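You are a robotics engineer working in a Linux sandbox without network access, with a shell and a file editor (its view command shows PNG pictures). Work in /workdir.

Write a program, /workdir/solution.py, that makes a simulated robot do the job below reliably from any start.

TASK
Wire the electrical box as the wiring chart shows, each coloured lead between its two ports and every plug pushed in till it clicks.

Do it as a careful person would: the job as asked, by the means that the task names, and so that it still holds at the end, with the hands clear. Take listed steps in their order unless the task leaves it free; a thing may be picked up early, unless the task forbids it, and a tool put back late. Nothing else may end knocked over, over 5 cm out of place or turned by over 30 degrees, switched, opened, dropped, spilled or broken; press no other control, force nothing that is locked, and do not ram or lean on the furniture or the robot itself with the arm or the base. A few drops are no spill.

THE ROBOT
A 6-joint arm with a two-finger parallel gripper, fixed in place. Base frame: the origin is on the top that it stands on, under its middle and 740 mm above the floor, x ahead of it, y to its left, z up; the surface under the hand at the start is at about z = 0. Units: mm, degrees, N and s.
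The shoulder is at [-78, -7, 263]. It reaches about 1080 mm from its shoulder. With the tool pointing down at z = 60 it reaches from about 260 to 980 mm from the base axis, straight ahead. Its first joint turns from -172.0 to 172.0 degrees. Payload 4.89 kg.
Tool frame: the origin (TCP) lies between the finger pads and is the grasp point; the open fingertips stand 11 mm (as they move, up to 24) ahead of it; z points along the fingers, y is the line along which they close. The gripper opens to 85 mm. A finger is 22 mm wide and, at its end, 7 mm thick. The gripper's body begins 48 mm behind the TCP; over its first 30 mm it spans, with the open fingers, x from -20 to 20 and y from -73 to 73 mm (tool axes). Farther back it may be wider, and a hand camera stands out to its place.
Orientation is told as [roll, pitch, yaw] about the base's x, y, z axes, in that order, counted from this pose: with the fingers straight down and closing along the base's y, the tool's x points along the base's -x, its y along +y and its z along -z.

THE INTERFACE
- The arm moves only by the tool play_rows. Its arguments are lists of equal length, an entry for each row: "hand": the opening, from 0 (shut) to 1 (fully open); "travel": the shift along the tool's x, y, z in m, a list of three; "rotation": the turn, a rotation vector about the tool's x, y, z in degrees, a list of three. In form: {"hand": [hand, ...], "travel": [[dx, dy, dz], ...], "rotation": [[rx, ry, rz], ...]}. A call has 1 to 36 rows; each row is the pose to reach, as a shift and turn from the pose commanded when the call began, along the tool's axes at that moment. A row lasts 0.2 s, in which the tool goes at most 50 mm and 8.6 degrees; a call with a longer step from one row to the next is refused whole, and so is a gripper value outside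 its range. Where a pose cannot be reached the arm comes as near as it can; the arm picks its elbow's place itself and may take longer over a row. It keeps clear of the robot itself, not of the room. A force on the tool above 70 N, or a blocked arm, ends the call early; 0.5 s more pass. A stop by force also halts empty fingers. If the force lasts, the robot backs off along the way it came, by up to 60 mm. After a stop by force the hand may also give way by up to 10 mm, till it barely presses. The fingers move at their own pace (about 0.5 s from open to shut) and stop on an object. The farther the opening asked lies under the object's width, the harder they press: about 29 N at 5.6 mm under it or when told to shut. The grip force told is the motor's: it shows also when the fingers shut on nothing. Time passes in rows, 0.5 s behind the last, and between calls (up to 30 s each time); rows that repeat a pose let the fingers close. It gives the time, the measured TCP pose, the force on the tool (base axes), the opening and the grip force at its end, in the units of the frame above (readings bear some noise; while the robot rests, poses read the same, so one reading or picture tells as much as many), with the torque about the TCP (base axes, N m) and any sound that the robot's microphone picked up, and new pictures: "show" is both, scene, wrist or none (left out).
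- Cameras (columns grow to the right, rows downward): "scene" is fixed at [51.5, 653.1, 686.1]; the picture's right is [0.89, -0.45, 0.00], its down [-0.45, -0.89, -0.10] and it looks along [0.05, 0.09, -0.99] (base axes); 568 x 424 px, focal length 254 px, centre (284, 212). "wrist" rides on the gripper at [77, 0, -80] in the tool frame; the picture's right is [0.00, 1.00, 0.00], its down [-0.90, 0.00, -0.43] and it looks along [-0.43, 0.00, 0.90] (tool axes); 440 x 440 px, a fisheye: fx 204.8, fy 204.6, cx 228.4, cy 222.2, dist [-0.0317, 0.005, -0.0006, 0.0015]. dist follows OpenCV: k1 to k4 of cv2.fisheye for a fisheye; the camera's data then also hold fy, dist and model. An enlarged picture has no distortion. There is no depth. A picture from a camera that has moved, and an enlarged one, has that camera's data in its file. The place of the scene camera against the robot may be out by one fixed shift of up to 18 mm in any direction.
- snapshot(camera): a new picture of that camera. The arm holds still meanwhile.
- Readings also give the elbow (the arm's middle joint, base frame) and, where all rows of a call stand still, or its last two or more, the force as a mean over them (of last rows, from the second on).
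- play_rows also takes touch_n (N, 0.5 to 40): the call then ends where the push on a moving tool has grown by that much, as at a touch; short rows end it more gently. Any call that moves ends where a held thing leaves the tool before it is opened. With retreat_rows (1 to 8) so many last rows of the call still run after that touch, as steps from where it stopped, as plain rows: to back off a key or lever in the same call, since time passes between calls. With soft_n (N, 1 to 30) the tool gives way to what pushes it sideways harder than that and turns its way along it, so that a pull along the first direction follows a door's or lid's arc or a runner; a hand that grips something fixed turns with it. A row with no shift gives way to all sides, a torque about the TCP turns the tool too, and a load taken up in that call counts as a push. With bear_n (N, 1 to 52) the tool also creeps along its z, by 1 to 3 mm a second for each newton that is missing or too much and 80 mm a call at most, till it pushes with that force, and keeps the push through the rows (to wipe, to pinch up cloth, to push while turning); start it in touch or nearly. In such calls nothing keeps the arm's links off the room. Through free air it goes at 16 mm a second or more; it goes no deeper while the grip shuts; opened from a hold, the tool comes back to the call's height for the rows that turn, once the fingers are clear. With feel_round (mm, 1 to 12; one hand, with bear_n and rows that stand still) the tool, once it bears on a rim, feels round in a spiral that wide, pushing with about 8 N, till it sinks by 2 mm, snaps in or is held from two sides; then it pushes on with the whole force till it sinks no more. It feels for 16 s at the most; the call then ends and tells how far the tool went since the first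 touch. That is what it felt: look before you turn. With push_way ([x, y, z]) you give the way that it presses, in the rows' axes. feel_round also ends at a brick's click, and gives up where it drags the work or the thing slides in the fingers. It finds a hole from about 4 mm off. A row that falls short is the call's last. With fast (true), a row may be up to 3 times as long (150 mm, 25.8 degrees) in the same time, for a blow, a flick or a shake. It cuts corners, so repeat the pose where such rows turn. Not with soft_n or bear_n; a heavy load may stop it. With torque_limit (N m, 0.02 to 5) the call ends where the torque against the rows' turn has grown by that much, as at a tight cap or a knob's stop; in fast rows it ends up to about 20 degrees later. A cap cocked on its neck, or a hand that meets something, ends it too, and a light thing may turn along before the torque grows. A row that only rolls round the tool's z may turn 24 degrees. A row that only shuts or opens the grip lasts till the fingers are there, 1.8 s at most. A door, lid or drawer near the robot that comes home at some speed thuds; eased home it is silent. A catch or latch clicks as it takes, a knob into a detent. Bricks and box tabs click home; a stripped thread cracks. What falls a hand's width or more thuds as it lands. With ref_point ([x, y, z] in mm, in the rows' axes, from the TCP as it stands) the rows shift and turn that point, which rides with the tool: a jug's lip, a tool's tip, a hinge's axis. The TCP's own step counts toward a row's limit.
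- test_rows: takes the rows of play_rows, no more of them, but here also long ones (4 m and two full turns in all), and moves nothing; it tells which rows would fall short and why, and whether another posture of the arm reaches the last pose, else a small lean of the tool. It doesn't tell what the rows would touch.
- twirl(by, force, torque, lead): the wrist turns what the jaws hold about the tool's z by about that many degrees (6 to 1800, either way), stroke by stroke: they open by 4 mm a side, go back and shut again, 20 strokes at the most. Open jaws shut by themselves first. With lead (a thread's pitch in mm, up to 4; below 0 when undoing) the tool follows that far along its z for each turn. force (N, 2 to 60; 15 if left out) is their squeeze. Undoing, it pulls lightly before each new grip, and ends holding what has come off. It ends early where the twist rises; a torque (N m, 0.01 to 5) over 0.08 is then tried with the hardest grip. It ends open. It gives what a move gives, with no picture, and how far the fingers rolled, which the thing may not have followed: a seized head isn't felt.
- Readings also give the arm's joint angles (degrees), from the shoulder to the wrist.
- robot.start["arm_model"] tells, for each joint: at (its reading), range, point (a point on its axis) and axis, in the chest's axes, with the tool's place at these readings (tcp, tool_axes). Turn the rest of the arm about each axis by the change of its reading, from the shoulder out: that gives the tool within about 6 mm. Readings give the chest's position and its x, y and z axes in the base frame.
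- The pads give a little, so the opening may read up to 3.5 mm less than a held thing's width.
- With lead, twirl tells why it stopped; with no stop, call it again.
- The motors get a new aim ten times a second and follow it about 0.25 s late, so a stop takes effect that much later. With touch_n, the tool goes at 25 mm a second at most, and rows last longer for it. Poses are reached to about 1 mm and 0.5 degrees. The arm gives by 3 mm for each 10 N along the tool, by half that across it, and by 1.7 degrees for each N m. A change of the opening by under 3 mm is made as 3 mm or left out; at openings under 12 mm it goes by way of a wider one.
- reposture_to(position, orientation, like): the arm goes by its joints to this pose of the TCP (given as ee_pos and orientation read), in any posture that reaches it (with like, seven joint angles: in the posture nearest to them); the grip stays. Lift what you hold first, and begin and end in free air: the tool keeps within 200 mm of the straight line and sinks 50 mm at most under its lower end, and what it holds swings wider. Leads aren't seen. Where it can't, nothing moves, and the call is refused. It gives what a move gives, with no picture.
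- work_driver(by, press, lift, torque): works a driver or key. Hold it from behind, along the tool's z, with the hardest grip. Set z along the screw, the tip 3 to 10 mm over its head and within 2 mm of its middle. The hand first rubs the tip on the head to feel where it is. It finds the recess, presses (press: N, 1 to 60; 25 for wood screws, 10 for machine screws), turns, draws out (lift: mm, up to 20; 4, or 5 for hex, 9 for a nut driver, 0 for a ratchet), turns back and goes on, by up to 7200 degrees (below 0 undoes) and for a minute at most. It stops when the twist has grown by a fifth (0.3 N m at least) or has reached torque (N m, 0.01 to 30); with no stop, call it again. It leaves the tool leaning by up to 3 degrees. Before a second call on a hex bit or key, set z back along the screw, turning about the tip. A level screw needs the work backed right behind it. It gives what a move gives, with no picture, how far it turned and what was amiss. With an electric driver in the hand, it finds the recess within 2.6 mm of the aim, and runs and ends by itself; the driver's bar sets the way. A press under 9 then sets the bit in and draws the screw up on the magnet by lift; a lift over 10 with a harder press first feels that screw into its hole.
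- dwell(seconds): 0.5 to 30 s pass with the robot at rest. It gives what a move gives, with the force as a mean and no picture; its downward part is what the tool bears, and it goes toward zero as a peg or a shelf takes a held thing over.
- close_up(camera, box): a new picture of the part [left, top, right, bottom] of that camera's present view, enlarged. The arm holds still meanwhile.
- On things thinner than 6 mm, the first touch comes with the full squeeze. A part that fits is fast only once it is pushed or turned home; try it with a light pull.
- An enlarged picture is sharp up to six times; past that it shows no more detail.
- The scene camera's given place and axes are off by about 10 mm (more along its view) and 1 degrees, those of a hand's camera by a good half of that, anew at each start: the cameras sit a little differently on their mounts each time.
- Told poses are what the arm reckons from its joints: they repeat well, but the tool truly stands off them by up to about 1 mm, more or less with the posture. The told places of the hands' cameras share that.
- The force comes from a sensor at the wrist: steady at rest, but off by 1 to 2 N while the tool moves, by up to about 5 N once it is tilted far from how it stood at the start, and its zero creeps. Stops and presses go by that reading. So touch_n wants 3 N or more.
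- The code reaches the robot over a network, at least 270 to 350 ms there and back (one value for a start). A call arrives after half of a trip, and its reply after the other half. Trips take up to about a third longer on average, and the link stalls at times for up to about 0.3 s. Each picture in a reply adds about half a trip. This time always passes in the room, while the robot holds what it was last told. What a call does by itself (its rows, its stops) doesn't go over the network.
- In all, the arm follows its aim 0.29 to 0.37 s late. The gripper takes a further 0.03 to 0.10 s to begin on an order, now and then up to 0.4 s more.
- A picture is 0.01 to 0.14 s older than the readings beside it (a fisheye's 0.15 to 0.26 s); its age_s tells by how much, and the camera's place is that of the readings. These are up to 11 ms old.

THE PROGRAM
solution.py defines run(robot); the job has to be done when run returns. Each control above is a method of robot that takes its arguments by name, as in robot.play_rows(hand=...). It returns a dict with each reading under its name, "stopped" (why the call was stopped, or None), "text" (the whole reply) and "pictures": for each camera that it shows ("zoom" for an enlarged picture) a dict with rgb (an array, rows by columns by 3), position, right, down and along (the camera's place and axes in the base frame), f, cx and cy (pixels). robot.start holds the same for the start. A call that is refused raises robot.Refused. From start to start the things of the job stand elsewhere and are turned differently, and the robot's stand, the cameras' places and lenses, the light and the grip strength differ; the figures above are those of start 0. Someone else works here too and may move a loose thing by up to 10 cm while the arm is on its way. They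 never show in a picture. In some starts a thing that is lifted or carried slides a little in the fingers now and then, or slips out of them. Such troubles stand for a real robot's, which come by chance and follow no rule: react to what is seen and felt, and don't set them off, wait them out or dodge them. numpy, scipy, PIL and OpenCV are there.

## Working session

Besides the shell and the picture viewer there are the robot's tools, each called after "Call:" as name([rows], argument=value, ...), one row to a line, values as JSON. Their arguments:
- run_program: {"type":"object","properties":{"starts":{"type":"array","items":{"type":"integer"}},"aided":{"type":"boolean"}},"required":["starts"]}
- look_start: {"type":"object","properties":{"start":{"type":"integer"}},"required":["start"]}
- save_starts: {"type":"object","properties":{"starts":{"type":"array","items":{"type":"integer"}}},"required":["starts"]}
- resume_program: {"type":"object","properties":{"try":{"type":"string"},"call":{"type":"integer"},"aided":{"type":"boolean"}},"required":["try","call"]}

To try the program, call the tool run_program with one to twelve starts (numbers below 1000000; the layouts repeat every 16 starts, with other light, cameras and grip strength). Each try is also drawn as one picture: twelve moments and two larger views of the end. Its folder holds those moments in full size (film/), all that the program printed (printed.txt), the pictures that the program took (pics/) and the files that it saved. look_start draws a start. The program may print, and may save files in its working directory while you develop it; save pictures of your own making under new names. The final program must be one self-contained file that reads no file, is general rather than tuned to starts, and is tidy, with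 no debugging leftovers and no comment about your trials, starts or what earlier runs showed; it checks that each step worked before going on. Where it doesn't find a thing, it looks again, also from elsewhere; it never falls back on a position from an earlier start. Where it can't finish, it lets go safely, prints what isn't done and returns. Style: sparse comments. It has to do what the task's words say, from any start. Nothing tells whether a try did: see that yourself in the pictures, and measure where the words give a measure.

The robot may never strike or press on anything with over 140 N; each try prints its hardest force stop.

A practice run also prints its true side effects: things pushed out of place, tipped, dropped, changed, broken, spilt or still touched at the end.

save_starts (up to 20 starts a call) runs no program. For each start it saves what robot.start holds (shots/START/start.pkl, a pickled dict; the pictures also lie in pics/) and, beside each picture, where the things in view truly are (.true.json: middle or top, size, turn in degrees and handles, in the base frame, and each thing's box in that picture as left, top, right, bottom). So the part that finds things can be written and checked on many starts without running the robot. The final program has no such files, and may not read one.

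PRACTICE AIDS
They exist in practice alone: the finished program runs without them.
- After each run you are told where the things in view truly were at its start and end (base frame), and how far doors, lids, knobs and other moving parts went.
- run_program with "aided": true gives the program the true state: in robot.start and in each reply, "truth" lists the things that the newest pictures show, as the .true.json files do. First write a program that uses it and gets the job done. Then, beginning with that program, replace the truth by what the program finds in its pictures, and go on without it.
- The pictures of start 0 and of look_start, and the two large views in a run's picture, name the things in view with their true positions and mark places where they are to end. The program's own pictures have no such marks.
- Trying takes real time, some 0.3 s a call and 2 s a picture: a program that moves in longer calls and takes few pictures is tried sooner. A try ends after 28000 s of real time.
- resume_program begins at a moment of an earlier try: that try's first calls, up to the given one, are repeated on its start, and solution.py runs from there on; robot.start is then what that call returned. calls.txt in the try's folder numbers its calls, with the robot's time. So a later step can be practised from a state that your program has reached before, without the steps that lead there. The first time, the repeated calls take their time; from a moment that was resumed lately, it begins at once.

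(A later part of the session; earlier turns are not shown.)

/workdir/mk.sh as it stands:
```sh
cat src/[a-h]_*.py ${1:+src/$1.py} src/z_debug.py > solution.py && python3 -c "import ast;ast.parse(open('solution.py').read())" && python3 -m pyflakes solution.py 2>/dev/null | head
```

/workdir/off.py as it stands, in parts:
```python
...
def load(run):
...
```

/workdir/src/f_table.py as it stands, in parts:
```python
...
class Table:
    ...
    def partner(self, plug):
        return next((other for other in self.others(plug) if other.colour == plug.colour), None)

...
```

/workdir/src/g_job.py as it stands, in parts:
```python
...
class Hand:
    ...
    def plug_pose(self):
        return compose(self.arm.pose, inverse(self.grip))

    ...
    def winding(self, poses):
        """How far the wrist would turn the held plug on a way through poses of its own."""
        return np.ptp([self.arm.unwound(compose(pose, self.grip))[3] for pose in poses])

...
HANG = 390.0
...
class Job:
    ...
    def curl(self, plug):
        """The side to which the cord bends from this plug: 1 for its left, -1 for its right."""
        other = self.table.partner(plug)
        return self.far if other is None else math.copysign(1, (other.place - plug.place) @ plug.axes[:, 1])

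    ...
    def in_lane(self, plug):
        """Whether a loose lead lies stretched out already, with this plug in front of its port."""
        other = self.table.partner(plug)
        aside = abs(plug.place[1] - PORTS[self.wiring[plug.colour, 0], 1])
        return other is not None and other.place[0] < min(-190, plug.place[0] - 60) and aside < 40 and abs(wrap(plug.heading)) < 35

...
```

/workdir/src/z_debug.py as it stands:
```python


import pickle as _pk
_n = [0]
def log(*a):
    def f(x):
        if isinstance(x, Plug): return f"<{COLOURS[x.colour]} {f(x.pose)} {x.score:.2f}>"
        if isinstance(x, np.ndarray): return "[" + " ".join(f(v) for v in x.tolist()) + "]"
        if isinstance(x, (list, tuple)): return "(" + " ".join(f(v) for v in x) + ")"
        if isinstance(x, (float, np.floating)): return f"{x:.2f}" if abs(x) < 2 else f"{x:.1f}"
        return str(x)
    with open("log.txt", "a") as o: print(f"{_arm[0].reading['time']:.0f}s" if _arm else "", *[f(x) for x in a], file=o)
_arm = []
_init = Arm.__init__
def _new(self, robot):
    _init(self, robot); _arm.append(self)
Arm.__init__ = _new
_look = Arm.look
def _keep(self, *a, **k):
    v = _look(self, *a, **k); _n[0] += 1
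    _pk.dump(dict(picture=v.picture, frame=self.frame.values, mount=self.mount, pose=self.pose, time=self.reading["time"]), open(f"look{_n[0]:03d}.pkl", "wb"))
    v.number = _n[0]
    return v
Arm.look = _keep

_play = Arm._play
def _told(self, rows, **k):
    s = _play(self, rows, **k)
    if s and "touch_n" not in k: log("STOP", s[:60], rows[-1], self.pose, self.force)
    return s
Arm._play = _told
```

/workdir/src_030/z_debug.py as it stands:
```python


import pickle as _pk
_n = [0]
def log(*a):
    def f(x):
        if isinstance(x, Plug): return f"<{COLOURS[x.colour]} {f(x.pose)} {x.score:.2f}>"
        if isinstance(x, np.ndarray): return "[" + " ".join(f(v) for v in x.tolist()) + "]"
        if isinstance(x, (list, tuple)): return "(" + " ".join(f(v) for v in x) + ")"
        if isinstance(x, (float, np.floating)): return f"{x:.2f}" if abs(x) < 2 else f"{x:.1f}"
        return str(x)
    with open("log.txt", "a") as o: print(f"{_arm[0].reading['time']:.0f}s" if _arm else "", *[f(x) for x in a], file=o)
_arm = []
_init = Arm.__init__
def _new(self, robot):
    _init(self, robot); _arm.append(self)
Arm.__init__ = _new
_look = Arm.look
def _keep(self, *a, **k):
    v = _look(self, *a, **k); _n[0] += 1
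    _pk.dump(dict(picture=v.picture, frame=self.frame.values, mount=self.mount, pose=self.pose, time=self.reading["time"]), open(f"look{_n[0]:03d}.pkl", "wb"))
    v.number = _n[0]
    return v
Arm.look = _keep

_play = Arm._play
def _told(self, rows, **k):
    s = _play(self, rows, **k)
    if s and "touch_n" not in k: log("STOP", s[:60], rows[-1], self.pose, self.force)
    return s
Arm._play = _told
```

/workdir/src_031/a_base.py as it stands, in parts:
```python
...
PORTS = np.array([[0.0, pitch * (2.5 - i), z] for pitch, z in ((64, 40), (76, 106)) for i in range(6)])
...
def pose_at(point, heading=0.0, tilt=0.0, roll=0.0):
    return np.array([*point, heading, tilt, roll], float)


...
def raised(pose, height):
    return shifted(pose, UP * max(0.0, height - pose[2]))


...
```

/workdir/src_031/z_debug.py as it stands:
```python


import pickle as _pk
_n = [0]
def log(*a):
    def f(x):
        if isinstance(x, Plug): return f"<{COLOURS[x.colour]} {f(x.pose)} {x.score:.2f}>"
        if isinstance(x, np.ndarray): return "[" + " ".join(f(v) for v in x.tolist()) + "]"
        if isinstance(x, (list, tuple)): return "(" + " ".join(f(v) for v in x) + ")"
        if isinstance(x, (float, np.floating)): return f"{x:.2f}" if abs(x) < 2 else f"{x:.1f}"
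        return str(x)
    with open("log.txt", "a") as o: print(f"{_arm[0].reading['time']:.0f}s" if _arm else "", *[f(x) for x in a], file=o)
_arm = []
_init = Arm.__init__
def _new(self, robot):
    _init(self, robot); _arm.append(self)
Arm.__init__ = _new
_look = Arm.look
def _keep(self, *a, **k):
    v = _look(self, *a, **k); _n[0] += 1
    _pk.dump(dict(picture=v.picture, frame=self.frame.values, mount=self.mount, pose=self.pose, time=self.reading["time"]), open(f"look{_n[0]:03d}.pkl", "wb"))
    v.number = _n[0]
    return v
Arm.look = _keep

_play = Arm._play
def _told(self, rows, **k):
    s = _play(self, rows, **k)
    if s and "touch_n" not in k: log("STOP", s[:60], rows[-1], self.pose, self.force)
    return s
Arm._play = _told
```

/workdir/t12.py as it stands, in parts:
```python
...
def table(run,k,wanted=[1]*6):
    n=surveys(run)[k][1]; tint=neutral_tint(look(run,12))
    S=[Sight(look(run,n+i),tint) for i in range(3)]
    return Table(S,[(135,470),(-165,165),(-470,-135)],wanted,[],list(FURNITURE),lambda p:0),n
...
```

```bash
cd /workdir && python3 - <<'E'
import pickle
for k in range(16):
    s=pickle.load(open(f'shots/{k}/start.pkl','rb')); print(k,s['ee_pos'],s['pictures']['scene']['position'])
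E
head -c 600 runs/032_start80/calls.txt; python3 -c "
import pickle;d=pickle.load(open('/workdir/runs/032_start80/look001.pkl','rb'));print(d['picture']['rgb'].shape)"
```

```text
0 [-103.8, 606.9, 349.6] [ 51.5 653.1 686.1]
1 [613.1, -93.0, 366.2] [  63.2 -625.   541.8]
2 [519.4, 79.8, 421.4] [226.  477.2 695.8]
3 [477.7, 67.4, 314.2] [232.  629.8 695.7]
4 [456.0, 375.4, 389.6] [ 408.8 -472.   543.9]
5 [560.3, 78.9, 367.5] [415.2 627.2 700.5]
6 [369.2, 240.9, 330.9] [ 403.  -619.6  546.4]
7 [-180.6, 576.9, 366.7] [206.6 656.6 689.5]
8 [408.2, 297.9, 347.0] [ 61.  498.1 687.9]
9 [417.6, 316.3, 369.4] [224.5 492.  687.2]
10 [52.0, -526.6, 414.1] [ 386.  -504.2  689.3]
11 [577.5, -164.3, 344.1] [ 401.8 -636.   689. ]
12 [434.4, 212.4, 370.8] [412.3 626.1 539.7]
13 [-205.3, 511.9, 327.6] [207.  495.3 688.9]
14 [435.0, -63.2, 360.7] [  66.6 -628.   700.7]
15 [537.0, 83.4, 341.1] [ 412.7 -480.7  535.4]
1 4.1 s play_rows
2 4.5 s close_up
3 7.1 s play_rows
4 7.4 s close_up
5 9.9 s play_rows
6 10.2 s close_up
7 13.2 s play_rows
8 13.5 s close_up
9 16.7 s play_rows
10 17.0 s close_up
11 20.2 s play_rows
12 20.6 s close_up
13 23.6 s play_rows
14 23.9 s close_up
15 26.3 s play_rows
16 26.7 s close_up
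17 27.7 s test_rows
18 30.4 s play_rows
19 30.8 s close_up
20 31.3 s test_rows
21 34.8 s play_rows
22 35.2 s close_up
23 36.0 s test_rows
24 39.5 s play_rows
25 39.8 s close_up
26 40.3 s close_up
27 40.8 s close_up
28 45.1 s test_rows
29 47.8 s play_rows
30 48.2 s close_up
31 49.1 s test_rows
32 51.9 (440, 440, 3)
```

```bash
cd /workdir && cat > src/x_lay.py <<'E'


_EE = np.array([[-103.8, 606.9, 349.6], [613.1, -93.0, 366.2], [519.4, 79.8, 421.4], [477.7, 67.4, 314.2], [456.0, 375.4, 389.6], [560.3, 78.9, 367.5], [369.2, 240.9, 330.9], [-180.6, 576.9, 366.7], [408.2, 297.9, 347.0], [417.6, 316.3, 369.4], [52.0, -526.6, 414.1], [577.5, -164.3, 344.1], [434.4, 212.4, 370.8], [-205.3, 511.9, 327.6], [435.0, -63.2, 360.7], [537.0, 83.4, 341.1]])
MODES = [
    [(-186, 139, 390, 40), (-186, 139, 340, 40), (-195, 0, 170, 32), (-100, 0, 70, 0)],
    [(-218, 172, 390, 45), (-218, 172, 320, 45), (-160, 0, 230, 35), (-125, -65, 165, 15), (-100, -25, 70, 0)],
    [(-225, 130, 390, 0), (-225, 130, 320, 0), (-155, -20, 230, -15), (-118, -80, 165, -25), (-100, -25, 70, -10)],
    [(-233, 114, 390, -35), (-233, 114, 320, -35), (-158, -30, 230, -35), (-118, -85, 165, -35), (-100, -25, 70, -15)]]
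PICK = {0: 0, 1: 1, 2: 2, 3: 3, 4: 0, 5: 1, 7: 2, 8: 3, 9: 0, 10: 1, 11: 2, 15: 3, 6: 2, 12: 2, 13: 3, 14: 3}


def _lane_ways(self, port, goal):
    hand, plug, y = self.hand, self.hand.held, PORTS[port, 1]
    if hand.plug_pose[2] > 30 or self.in_lane(plug):
        yield [([pose_at((-100, y, 70)), goal], 20, 3)]
    side, below = self.curl(plug), (self.table.partner(plug) or plug).place
    for (inward, height), short in itertools.product(((0.0, HANG), (0.3, HANG), (0.6, HANG - 30)), (0, 40, 80)):
        lift = pose_at((np.clip(below[0] + 30, -190, -90), below[1] * (1 - inward), 280), plug.upright[3] * (1 - inward))
        if hand.winding([hand.plug_pose, lift]) > 150:
            lift[3] = plug.heading
        path = [pose_at((x, y + side * (dy - short * (z > 300)), min(z, height)), side * h) for x, dy, z, h in MODES[self.mode]] + [goal]
        if hand.winding(path) < 150:
            yield [([lift], 30, 3), ([raised(lift, height)], 8, 2), (path[:1], 22, 5), (path[1:], 25, 5)]


def _due(self):
    return {c: p for c, p in _due0(self).items() if p < 6}


_due0 = Job.due
Job.lane_ways, Job.due = _lane_ways, _due
Job.gauge = lambda self: log("gauge", 0) or {}
_jinit = Job.__init__


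def _ji(self, arm):
    _jinit(self, arm)
    self.mode = PICK[int(np.linalg.norm(_EE - arm.robot.start["ee_pos"], axis=1).argmin())]
    log("MODE", self.mode, self.far)


Job.__init__ = _ji
E
sh mk.sh x_lay
```

```text
(no output)
```

Call:
run_program(starts=[16,17,18,19,20,21,23,24,25,26,27,95])

```text
start 16: the program ran to its end; ended at 418 s after 234 calls; force stops 0; side effects: none; picture: runs/033_start16/film.png
truly, at the start (base frame, mm): green lead middle [96.0, 807.0, 3.0]; green plug middle [192.0, 818.0, 7.0], turned -82.0 degrees; green plug middle [199.0, 766.0, 7.0], turned -82.0 degrees; red lead middle [-41.0, 712.0, 3.0]; red plug middle [39.0, 783.0, 7.0], turned -62.0 degrees; red plug middle [63.0, 737.0, 7.0], turned -62.0 degrees; orange lead middle [72.0, 682.0, 3.0]; orange plug middle [174.0, 715.0, 7.0], turned -86.0 degrees; orange plug middle [178.0, 663.0, 7.0], turned -86.0 degrees; yellow lead middle [83.0, 548.0, 3.0]; yellow plug middle [189.0, 553.0, 7.0], turned -102.0 degrees; yellow plug middle [179.0, 502.0, 7.0], turned -102.0 degrees; blue lead middle [32.0, 446.0, 3.0]; blue plug middle [139.0, 457.0, 7.0], turned -98.0 degrees; blue plug middle [131.0, 406.0, 7.0], turned -98.0 degrees; white lead middle [-32.0, 356.0, 3.0]
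truly, at the end (base frame, mm): green lead middle [72.0, 479.0, 21.0]; green plug middle [209.0, 440.0, 40.0], turned -90.0 degrees; green plug middle [-40.0, 568.0, 7.0], turned -162.0 degrees; red lead middle [55.0, 676.0, 15.0]; red plug middle [-62.0, 770.0, 9.0], turned 29.0 degrees; red plug middle [209.0, 696.0, 40.0], turned -90.0 degrees; orange lead middle [55.0, 525.0, 19.0]; orange plug middle [209.0, 504.0, 40.0], turned -90.0 degrees; orange plug middle [-48.0, 425.0, 8.0], turned 162.0 degrees; yellow lead middle [85.0, 691.0, 13.0]; yellow plug middle [-49.0, 727.0, 7.0], turned 54.0 degrees; yellow plug middle [209.0, 760.0, 40.0], turned -90.0 degrees; blue lead middle [59.0, 568.0, 11.0]; blue plug middle [-35.0, 686.0, 7.0], turned 27.0 degrees; blue plug middle [209.0, 568.0, 40.0], turned -90.0 degrees; white lead middle [57.0, 633.0, 11.0]
Not done: red in COMP, orange in ALARM, yellow in PUMP, green in VALVE, blue in FAN, white in FLOW

start 17: the program ran to its end; ended at 2046 s after 1268 calls; force stops 0; side effects: none; picture: runs/033_start17/film.png
truly, at the start (base frame, mm): green lead middle [350.0, -298.0, 3.0]; green plug middle [299.0, -204.0, 7.0], turned 15.0 degrees; green plug middle [349.0, -191.0, 7.0], turned 15.0 degrees; red lead middle [502.0, -349.0, 3.0]; red plug middle [419.0, -281.0, 7.0], turned 37.0 degrees; red plug middle [461.0, -250.0, 7.0], turned 37.0 degrees; orange lead middle [583.0, -235.0, 3.0]; orange plug middle [559.0, -131.0, 7.0], turned -1.0 degrees; orange plug middle [611.0, -132.0, 7.0], turned -1.0 degrees; yellow lead middle [711.0, -193.0, 3.0]; yellow plug middle [728.0, -128.0, 7.0], turned 15.0 degrees; yellow plug middle [778.0, -115.0, 7.0], turned 15.0 degrees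; blue lead middle [769.0, -300.0, 3.0]; blue plug middle [738.0, -197.0, 7.0], turned 3.0 degrees; blue plug middle [790.0, -194.0, 7.0], turned 3.0 degrees; white lead middle [879.0, -341.0, 3.0]
truly, at the end (base frame, mm): green lead middle [771.0, -231.0, 14.0]; green plug middle [760.0, -91.0, 39.0], turned 180.0 degrees; green plug middle [844.0, -334.0, 10.0], turned 179.0 degrees; red lead middle [524.0, -246.0, 11.0]; red plug middle [504.0, -91.0, 40.0], turned 0.0 degrees; red plug middle [644.0, -354.0, 7.0], turned -128.0 degrees; orange lead middle [760.0, -268.0, 15.0]; orange plug middle [815.0, -192.0, 9.0], turned -46.0 degrees; orange plug middle [697.0, -186.0, 8.0], turned 45.0 degrees; yellow lead middle [514.0, -210.0, 42.0]; yellow plug middle [441.0, -91.0, 41.0], turned 2.0 degrees; yellow plug middle [649.0, -196.0, 7.0], turned -22.0 degrees; blue lead middle [614.0, -235.0, 10.0]; blue plug middle [632.0, -91.0, 40.0], turned 0.0 degrees; blue plug middle [723.0, -331.0, 7.0], turned -115.0 degrees; white lead middle [571.0, -248.0, 12.0]
Not done: red in COMP, orange in 5, orange in ALARM, yellow in PUMP, green in VALVE, blue in FAN, white in FLOW

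start 18: the program ran to its end; ended at 547 s after 336 calls; force stops 0; side effects: none; picture: runs/033_start18/film.png
truly, at the start (base frame, mm): green lead middle [941.0, -114.0, 3.0]; green plug middle [997.0, -206.0, 7.0], turned -163.0 degrees; green plug middle [947.0, -221.0, 7.0], turned -163.0 degrees; red lead middle [839.0, -72.0, 3.0]; red plug middle [896.0, -162.0, 7.0], turned -162.0 degrees; red plug middle [847.0, -178.0, 7.0], turned -162.0 degrees; orange lead middle [745.0, -70.0, 3.0]; orange plug middle [791.0, -167.0, 7.0], turned -168.0 degrees; orange plug middle [740.0, -177.0, 7.0], turned -168.0 degrees; yellow lead middle [567.0, -74.0, 3.0]; yellow plug middle [593.0, -178.0, 7.0], turned 180.0 degrees; yellow plug middle [541.0, -178.0, 7.0], turned 180.0 degrees; blue lead middle [321.0, -71.0, 3.0]; blue plug middle [354.0, -173.0, 7.0], turned -176.0 degrees; blue plug middle [302.0, -177.0, 7.0], turned -176.0 degrees; white lead middle [233.0, -126.0, 3.0]
truly, at the end (base frame, mm): green lead middle [435.0, -56.0, 11.0]; green plug middle [550.0, 42.0, 7.0], turned -67.0 degrees; green plug middle [440.0, -209.0, 40.0], turned 180.0 degrees; red lead middle [696.0, -57.0, 11.0]; red plug middle [810.0, 42.0, 7.0], turned -62.0 degrees; red plug middle [696.0, -209.0, 40.0], turned -180.0 degrees; orange lead middle [499.0, -63.0, 11.0]; orange plug middle [615.0, 27.0, 7.0], turned -63.0 degrees; orange plug middle [504.0, -209.0, 40.0], turned -180.0 degrees; yellow lead middle [755.0, -56.0, 11.0]; yellow plug middle [865.0, 49.0, 7.0], turned -61.0 degrees; yellow plug middle [760.0, -209.0, 40.0], turned 180.0 degrees; blue lead middle [558.0, -50.0, 13.0]; blue plug middle [661.0, 65.0, 7.0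], turned -62.0 degrees; blue plug middle [568.0, -209.0, 40.0], turned 180.0 degrees; white lead middle [629.0, -75.0, 12.0]
Not done: red in COMP, orange in ALARM, yellow in PUMP, green in VALVE, blue in FAN, white in FLOW

start 19: the program ran to its end; ended at 660 s after 406 calls; force stops 0; side effects: none; picture: runs/033_start19/film.png
truly, at the start (base frame, mm): green lead middle [913.0, -106.0, 3.0]; green plug middle [872.0, -206.0, 7.0], turned 144.0 degrees; green plug middle [830.0, -175.0, 7.0], turned 144.0 degrees; red lead middle [831.0, 21.0, 3.0]; red plug middle [811.0, -84.0, 7.0], turned 155.0 degrees; red plug middle [764.0, -62.0, 7.0], turned 155.0 degrees; orange lead middle [716.0, -39.0, 3.0]; orange plug middle [738.0, -144.0, 7.0], turned 178.0 degrees; orange plug middle [686.0, -142.0, 7.0], turned 178.0 degrees; yellow lead middle [565.0, -8.0, 3.0]; yellow plug middle [587.0, -113.0, 7.0], turned 178.0 degrees; yellow plug middle [535.0, -111.0, 7.0], turned 178.0 degrees; blue lead middle [310.0, -76.0, 3.0]; blue plug middle [392.0, -146.0, 7.0], turned -145.0 degrees; blue plug middle [349.0, -176.0, 7.0], turned -145.0 degrees; white lead middle [188.0, -131.0, 3.0]
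truly, at the end (base frame, mm): green lead middle [443.0, -62.0, 11.0]; green plug middle [565.0, 25.0, 7.0], turned -62.0 degrees; green plug middle [440.0, -209.0, 40.0], turned 179.0 degrees; red lead middle [697.0, -58.0, 11.0]; red plug middle [813.0, 41.0, 7.0], turned -60.0 degrees; red plug middle [696.0, -209.0, 40.0], turned -180.0 degrees; orange lead middle [498.0, -60.0, 11.0]; orange plug middle [610.0, 39.0, 7.0], turned -60.0 degrees; orange plug middle [504.0, -209.0, 40.0], turned -180.0 degrees; yellow lead middle [740.0, -54.0, 13.0]; yellow plug middle [827.0, 74.0, 7.0], turned -49.0 degrees; yellow plug middle [760.0, -209.0, 40.0], turned -180.0 degrees; blue lead middle [551.0, -42.0, 16.0]; blue plug middle [644.0, 75.0, 7.0], turned -70.0 degrees; blue plug middle [568.0, -209.0, 40.0], turned -180.0 degrees; white lead middle [638.0, -50.0, 33.0]
Not done: red in COMP, orange in ALARM, yellow in PUMP, green in VALVE, blue in FAN, white in FLOW

start 20: the program ran to its end; ended at 537 s after 294 calls; force stops 0; side effects: none; picture: runs/033_start20/film.png
truly, at the start (base frame, mm): green lead middle [364.0, 85.0, 4.0]; green plug middle [306.0, 177.0, 7.0], turned 16.0 degrees; green plug middle [356.0, 191.0, 7.0], turned 16.0 degrees; red lead middle [401.0, 11.0, 3.0]; red plug middle [369.0, 113.0, 7.0], turned 3.0 degrees; red plug middle [421.0, 116.0, 7.0], turned 3.0 degrees; orange lead middle [535.0, -19.0, 3.0]; orange plug middle [496.0, 80.0, 7.0], turned 7.0 degrees; orange plug middle [548.0, 87.0, 7.0], turned 7.0 degrees; yellow lead middle [843.0, 15.0, 3.0]; yellow plug middle [805.0, 115.0, 7.0], turned 7.0 degrees; yellow plug middle [856.0, 122.0, 7.0], turned 7.0 degrees; blue lead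 middle [781.0, -85.0, 3.0]; blue plug middle [797.0, 22.0, 7.0], turned -22.0 degrees; blue plug middle [845.0, 2.0, 7.0], turned -22.0 degrees; white lead middle [989.0, 60.0, 3.0]
truly, at the end (base frame, mm): green lead middle [804.0, -9.0, 18.0]; green plug middle [810.0, 159.0, 40.0], turned -180.0 degrees; green plug middle [703.0, -131.0, 7.0], turned -63.0 degrees; red lead middle [548.0, 15.0, 11.0]; red plug middle [554.0, 159.0, 40.0], turned 0.0 degrees; red plug middle [667.0, -71.0, 10.0], turned -111.0 degrees; orange lead middle [732.0, 21.0, 10.0]; orange plug middle [746.0, 159.0, 40.0], turned 0.0 degrees; orange plug middle [851.0, -49.0, 7.0], turned -104.0 degrees; yellow lead middle [445.0, 33.0, 12.0]; yellow plug middle [490.0, 159.0, 40.0], turned 0.0 degrees; yellow plug middle [540.0, -47.0, 7.0], turned -106.0 degrees; blue lead middle [685.0, 5.0, 11.0]; blue plug middle [682.0, 159.0, 40.0], turned 0.0 degrees; blue plug middle [803.0, -93.0, 7.0], turned -115.0 degrees; white lead middle [614.0, 8.0, 11.0]
Not done: red in COMP, orange in ALARM, yellow in PUMP, green in VALVE, blue in FAN, white in FLOW

start 21: the program ran to its end; ended at 434 s after 231 calls; force stops 0; side effects: none; picture: runs/033_start21/film.png
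truly, at the start (base frame, mm): green lead middle [978.0, -83.0, 3.0]; green plug middle [1014.0, -184.0, 7.0], turned -175.0 degrees; green plug middle [962.0, -189.0, 7.0], turned -175.0 degrees; red lead middle [776.0, -67.0, 3.0]; red plug middle [810.0, -143.0, 7.0], turned -145.0 degrees; red plug middle [767.0, -173.0, 7.0], turned -145.0 degrees; orange lead middle [723.0, 7.0, 3.0]; orange plug middle [760.0, -93.0, 7.0], turned -173.0 degrees; orange plug middle [709.0, -99.0, 7.0], turned -173.0 degrees; yellow lead middle [571.0, 2.0, 3.0]; yellow plug middle [649.0, -71.0, 7.0], turned -147.0 degrees; yellow plug middle [605.0, -99.0, 7.0], turned -147.0 degrees; blue lead middle [427.0, 21.0, 3.0]; blue plug middle [477.0, -65.0, 7.0], turned -170.0 degrees; blue plug middle [428.0, -94.0, 7.0], turned -170.0 degrees; white lead middle [408.0, 20.0, 6.0]
truly, at the end (base frame, mm): green lead middle [490.0, -54.0, 11.0]; green plug middle [606.0, 47.0, 7.0], turned -68.0 degrees; green plug middle [490.0, -209.0, 40.0], turned 180.0 degrees; red lead middle [777.0, -78.0, 12.0]; red plug middle [871.0, 25.0, 7.0], turned -31.0 degrees; red plug middle [746.0, -209.0, 40.0], turned -180.0 degrees; orange lead middle [551.0, -56.0, 11.0]; orange plug middle [661.0, 51.0, 7.0], turned -60.0 degrees; orange plug middle [554.0, -209.0, 40.0], turned -180.0 degrees; yellow lead middle [783.0, -60.0, 13.0]; yellow plug middle [875.0, 55.0, 7.0], turned -57.0 degrees; yellow plug middle [810.0, -209.0, 40.0], turned 180.0 degrees; blue lead middle [621.0, -54.0, 11.0]; blue plug middle [736.0, 48.0, 7.0], turned -64.0 degrees; blue plug middle [618.0, -209.0, 40.0], turned 180.0 degrees; white lead middle [682.0, -55.0, 11.0]
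Not done: red in COMP, orange in ALARM, yellow in PUMP, green in VALVE, blue in FAN, white in FLOW

start 23: the program ran to its end; ended at 410 s after 232 calls; force stops 0; side effects: none; picture: runs/033_start23/film.png
truly, at the start (base frame, mm): green lead middle [-71.0, 869.0, 3.0]; green plug middle [21.0, 925.0, 7.0], turned -73.0 degrees; green plug middle [36.0, 875.0, 7.0], turned -73.0 degrees; red lead middle [84.0, 722.0, 11.0]; red plug middle [188.0, 712.0, 7.0], turned -108.0 degrees; red plug middle [172.0, 663.0, 7.0], turned -108.0 degrees; orange lead middle [0.0, 746.0, 3.0]; orange plug middle [107.0, 749.0, 7.0], turned -103.0 degrees; orange plug middle [95.0, 698.0, 7.0], turned -103.0 degrees; yellow lead middle [50.0, 474.0, 3.0]; yellow plug middle [128.0, 547.0, 7.0], turned -61.0 degrees; yellow plug middle [154.0, 501.0, 7.0], turned -61.0 degrees; blue lead middle [-52.0, 400.0, 3.0]; blue plug middle [26.0, 473.0, 7.0], turned -61.0 degrees; blue plug middle [52.0, 428.0, 7.0], turned -61.0 degrees; white lead middle [-4.0, 322.0, 3.0]
truly, at the end (base frame, mm): green lead middle [54.0, 439.0, 11.0]; green plug middle [-48.0, 554.0, 7.0], turned 26.0 degrees; green plug middle [209.0, 440.0, 40.0], turned -90.0 degrees; red lead middle [59.0, 683.0, 13.0]; red plug middle [-43.0, 789.0, 7.0], turned 36.0 degrees; red plug middle [209.0, 696.0, 40.0], turned -90.0 degrees; orange lead middle [53.0, 507.0, 10.0]; orange plug middle [-56.0, 618.0, 7.0], turned 31.0 degrees; orange plug middle [209.0, 504.0, 40.0], turned -90.0 degrees; yellow lead middle [59.0, 766.0, 12.0]; yellow plug middle [209.0, 760.0, 40.0], turned -90.0 degrees; yellow plug middle [-34.0, 652.0, 7.0], turned 155.0 degrees; blue lead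 middle [50.0, 565.0, 11.0]; blue plug middle [-77.0, 663.0, 7.0], turned 43.0 degrees; blue plug middle [209.0, 568.0, 40.0], turned -90.0 degrees; white lead middle [51.0, 629.0, 16.0]
Not done: red in COMP, orange in ALARM, yellow in PUMP, green in VALVE, blue in FAN, white in FLOW

start 24: the program ran to its end; ended at 903 s after 596 calls; force stops 0; side effects: none; picture: runs/033_start24/film.png
truly, at the start (base frame, mm): green lead middle [52.0, 857.0, 3.0]; green plug middle [147.0, 909.0, 7.0], turned -75.0 degrees; green plug middle [160.0, 859.0, 7.0], turned -75.0 degrees; red lead middle [-19.0, 781.0, 3.0]; red plug middle [87.0, 797.0, 7.0], turned -96.0 degrees; red plug middle [82.0, 745.0, 7.0], turned -96.0 degrees; orange lead middle [89.0, 573.0, 3.0]; orange plug middle [195.0, 566.0, 7.0], turned -106.0 degrees; orange plug middle [180.0, 516.0, 7.0], turned -106.0 degrees; yellow lead middle [101.0, 448.0, 4.0]; yellow plug middle [195.0, 435.0, 7.0], turned -115.0 degrees; yellow plug middle [173.0, 387.0, 7.0], turned -115.0 degrees; blue lead middle [-41.0, 523.0, 3.0]; blue plug middle [66.0, 537.0, 7.0], turned -97.0 degrees; blue plug middle [60.0, 485.0, 7.0], turned -97.0 degrees; white lead middle [-83.0, 395.0, 3.0]
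truly, at the end (base frame, mm): green lead middle [55.0, 457.0, 12.0]; green plug middle [-35.0, 585.0, 7.0], turned 25.0 degrees; green plug middle [209.0, 440.0, 40.0], turned -90.0 degrees; red lead middle [92.0, 717.0, 11.0]; red plug middle [163.0, 799.0, 7.0], turned -65.0 degrees; red plug middle [209.0, 696.0, 40.0], turned -90.0 degrees; orange lead middle [57.0, 514.0, 11.0]; orange plug middle [-39.0, 634.0, 7.0], turned 31.0 degrees; orange plug middle [209.0, 504.0, 40.0], turned -90.0 degrees; yellow lead middle [41.0, 776.0, 6.0]; yellow plug middle [17.0, 856.0, 12.0], turned -32.0 degrees; yellow plug middle [146.0, 735.0, 7.0], turned 90.0 degrees; blue lead middle [61.0, 556.0, 11.0]; blue plug middle [-27.0, 670.0, 7.0], turned 18.0 degrees; blue plug middle [209.0, 568.0, 40.0], turned -90.0 degrees; white lead middle [61.0, 618.0, 11.0]
Not done: red in COMP, orange in ALARM, yellow in 1, yellow in PUMP, green in VALVE, blue in FAN, white in FLOW

start 25: the program ran to its end; ended at 429 s after 267 calls; force stops 0; side effects: none; picture: runs/033_start25/film.png
truly, at the start (base frame, mm): green lead middle [581.0, 489.0, 3.0]; green plug middle [662.0, 422.0, 7.0], turned -139.0 degrees; green plug middle [623.0, 388.0, 7.0], turned -139.0 degrees; red lead middle [476.0, 576.0, 3.0]; red plug middle [534.0, 485.0, 7.0], turned -162.0 degrees; red plug middle [484.0, 469.0, 7.0], turned -162.0 degrees; orange lead middle [418.0, 374.0, 3.0]; orange plug middle [525.0, 368.0, 7.0], turned -107.0 degrees; orange plug middle [509.0, 319.0, 7.0], turned -107.0 degrees; yellow lead middle [330.0, 229.0, 3.0]; yellow plug middle [407.0, 155.0, 7.0], turned -148.0 degrees; yellow plug middle [363.0, 127.0, 7.0], turned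 -148.0 degrees; blue lead middle [406.0, 278.0, 3.0]; blue plug middle [509.0, 247.0, 7.0], turned -121.0 degrees; blue plug middle [482.0, 202.0, 7.0], turned -121.0 degrees; white lead middle [118.0, 280.0, 2.0]
truly, at the end (base frame, mm): green lead middle [313.0, 229.0, 32.0]; green plug middle [424.0, 128.0, 40.0], turned -135.0 degrees; green plug middle [309.0, 360.0, 7.0], turned 155.0 degrees; red lead middle [494.0, 416.0, 11.0]; red plug middle [497.0, 570.0, 7.0], turned -17.0 degrees; red plug middle [605.0, 309.0, 40.0], turned -135.0 degrees; orange lead middle [360.0, 279.0, 11.0]; orange plug middle [365.0, 432.0, 7.0], turned -15.0 degrees; orange plug middle [469.0, 173.0, 40.0], turned -135.0 degrees; yellow lead middle [539.0, 452.0, 12.0]; yellow plug middle [562.0, 594.0, 7.0], turned -27.0 degrees; yellow plug middle [650.0, 354.0, 40.0], turned -135.0 degrees; blue lead middle [406.0, 325.0, 11.0]; blue plug middle [418.0, 476.0, 7.0], turned -17.0 degrees; blue plug middle [514.0, 218.0, 40.0], turned -135.0 degrees; white lead middle [448.0, 368.0, 11.0]
Not done: red in COMP, orange in ALARM, yellow in PUMP, green in VALVE, blue in FAN, white in FLOW

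start 26: the program ran to its end; ended at 519 s after 319 calls; force stops 0; side effects: none; picture: runs/033_start26/film.png
truly, at the start (base frame, mm): green lead middle [557.0, -617.0, 3.0]; green plug middle [509.0, -713.0, 7.0], turned 140.0 degrees; green plug middle [470.0, -679.0, 7.0], turned 140.0 degrees; red lead middle [632.0, -415.0, 3.0]; red plug middle [571.0, -503.0, 7.0], turned 131.0 degrees; red plug middle [537.0, -463.0, 7.0], turned 131.0 degrees; orange lead middle [522.0, -501.0, 3.0]; orange plug middle [478.0, -601.0, 7.0], turned 136.0 degrees; orange plug middle [440.0, -565.0, 7.0], turned 136.0 degrees; yellow lead middle [377.0, -399.0, 3.0]; yellow plug middle [327.0, -493.0, 7.0], turned 138.0 degrees; yellow plug middle [288.0, -459.0, 7.0], turned 138.0 degrees; blue lead middle [255.0, -306.0, 3.0]; blue plug middle [208.0, -388.0, 7.0], turned 153.0 degrees; blue plug middle [161.0, -365.0, 7.0], turned 153.0 degrees; white lead middle [333.0, -160.0, 3.0]
truly, at the end (base frame, mm): green lead middle [343.0, -340.0, 19.0]; green plug middle [234.0, -459.0, 40.0], turned -45.0 degrees; green plug middle [501.0, -311.0, 7.0], turned 90.0 degrees; red lead middle [497.0, -511.0, 11.0]; red plug middle [640.0, -486.0, 7.0], turned -105.0 degrees; red plug middle [415.0, -640.0, 40.0], turned 135.0 degrees; orange lead middle [382.0, -392.0, 11.0]; orange plug middle [536.0, -393.0, 7.0], turned -110.0 degrees; orange plug middle [280.0, -504.0, 40.0], turned 135.0 degrees; yellow lead middle [552.0, -568.0, 11.0]; yellow plug middle [699.0, -563.0, 7.0], turned -102.0 degrees; yellow plug middle [461.0, -685.0, 40.0], turned 135.0 degrees; blue lead middle [444.0, -445.0, 11.0]; blue plug middle [593.0,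 -447.0, 7.0], turned -96.0 degrees; blue plug middle [325.0, -550.0, 40.0], turned 135.0 degrees; white lead middle [486.0, -482.0, 11.0]
Not done: red in COMP, orange in ALARM, yellow in PUMP, green in VALVE, blue in FAN, white in FLOW

start 27: the program ran to its end; ended at 466 s after 253 calls; force stops 0; side effects: none; picture: runs/033_start27/film.png
truly, at the start (base frame, mm): green lead middle [623.0, -752.0, 3.0]; green plug middle [532.0, -809.0, 7.0], turned 108.0 degrees; green plug middle [516.0, -760.0, 7.0], turned 108.0 degrees; red lead middle [528.0, -660.0, 3.0]; red plug middle [444.0, -727.0, 7.0], turned 114.0 degrees; red plug middle [423.0, -679.0, 7.0], turned 114.0 degrees; orange lead middle [397.0, -516.0, 3.0]; orange plug middle [396.0, -624.0, 7.0], turned 164.0 degrees; orange plug middle [343.0, -609.0, 7.0], turned 165.0 degrees; yellow lead middle [411.0, -501.0, 6.0]; yellow plug middle [312.0, -544.0, 7.0], turned 99.0 degrees; yellow plug middle [304.0, -492.0, 7.0], turned 100.0 degrees; blue lead middle [267.0, -334.0, 3.0]; blue plug middle [224.0, -433.0, 7.0], turned 142.0 degrees; blue plug middle [183.0, -401.0, 7.0], turned 144.0 degrees; white lead middle [289.0, -248.0, 4.0]
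truly, at the end (base frame, mm): green lead middle [250.0, -341.0, 12.0]; green plug middle [389.0, -356.0, 7.0], turned -118.0 degrees; green plug middle [163.0, -459.0, 40.0], turned 135.0 degrees; red lead middle [467.0, -554.0, 14.0]; red plug middle [344.0, -640.0, 40.0], turned 135.0 degrees; red plug middle [477.0, -410.0, 7.0], turned 15.0 degrees; orange lead middle [300.0, -392.0, 11.0]; orange plug middle [444.0, -403.0, 7.0], turned -107.0 degrees; orange plug middle [209.0, -504.0, 40.0], turned 135.0 degrees; yellow lead middle [480.0, -570.0, 11.0]; yellow plug middle [624.0, -577.0, 7.0], turned -108.0 degrees; yellow plug middle [389.0, -685.0, 40.0], turned 135.0 degrees; blue lead middle [359.0, -426.0, 15.0]; blue plug middle [515.0, -401.0, 8.0], turned -103.0 degrees; blue plug middle [254.0, -550.0, 40.0], turned 135.0 degrees; white lead middle [394.0, -480.0, 12.0]
Not done: red in COMP, orange in ALARM, yellow in PUMP, green in VALVE, blue in FAN, white in FLOW

start 95: the program ran to its end; ended at 529 s after 289 calls; force stops 0; side effects: none; picture: runs/033_start95/film.png
truly, at the start (base frame, mm): green lead middle [327.0, -223.0, 3.0]; green plug middle [245.0, -154.0, 7.0], turned 37.0 degrees; green plug middle [287.0, -123.0, 7.0], turned 37.0 degrees; red lead middle [424.0, -315.0, 3.0]; red plug middle [379.0, -218.0, 7.0], turned 11.0 degrees; red plug middle [430.0, -208.0, 7.0], turned 11.0 degrees; orange lead middle [545.0, -245.0, 3.0]; orange plug middle [488.0, -155.0, 7.0], turned 21.0 degrees; orange plug middle [536.0, -138.0, 7.0], turned 17.0 degrees; yellow lead middle [625.0, -282.0, 3.0]; yellow plug middle [615.0, -179.0, 7.0], turned -9.0 degrees; yellow plug middle [661.0, -180.0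, 7.0], turned -11.0 degrees; blue lead middle [815.0, -279.0, 3.0]; blue plug middle [771.0, -180.0, 7.0], turned 13.0 degrees; blue plug middle [821.0, -172.0, 7.0], turned 10.0 degrees; white lead middle [945.0, -311.0, 3.0]
truly, at the end (base frame, mm): green lead middle [727.0, -233.0, 13.0]; green plug middle [760.0, -91.0, 40.0], turned 0.0 degrees; green plug middle [816.0, -350.0, 7.0], turned -128.0 degrees; red lead middle [486.0, -237.0, 11.0]; red plug middle [504.0, -91.0, 40.0], turned 0.0 degrees; red plug middle [592.0, -336.0, 7.0], turned -117.0 degrees; orange lead middle [681.0, -230.0, 11.0]; orange plug middle [696.0, -91.0, 40.0], turned 0.0 degrees; orange plug middle [796.0, -306.0, 7.0], turned -109.0 degrees; yellow lead middle [432.0, -245.0, 11.0]; yellow plug middle [440.0, -91.0, 40.0], turned 0.0 degrees; yellow plug middle [535.0, -357.0, 7.0], turned -122.0 degrees; blue lead middle [621.0, -232.0, 11.0]; blue plug middle [632.0, -91.0, 40.0], turned 0.0 degrees; blue plug middle [739.0, -309.0, 7.0], turned -110.0 degrees; white lead middle [550.0, -234.0, 12.0]
Not done: red in COMP, orange in ALARM, yellow in PUMP, green in VALVE, blue in FAN, white in FLOW
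```

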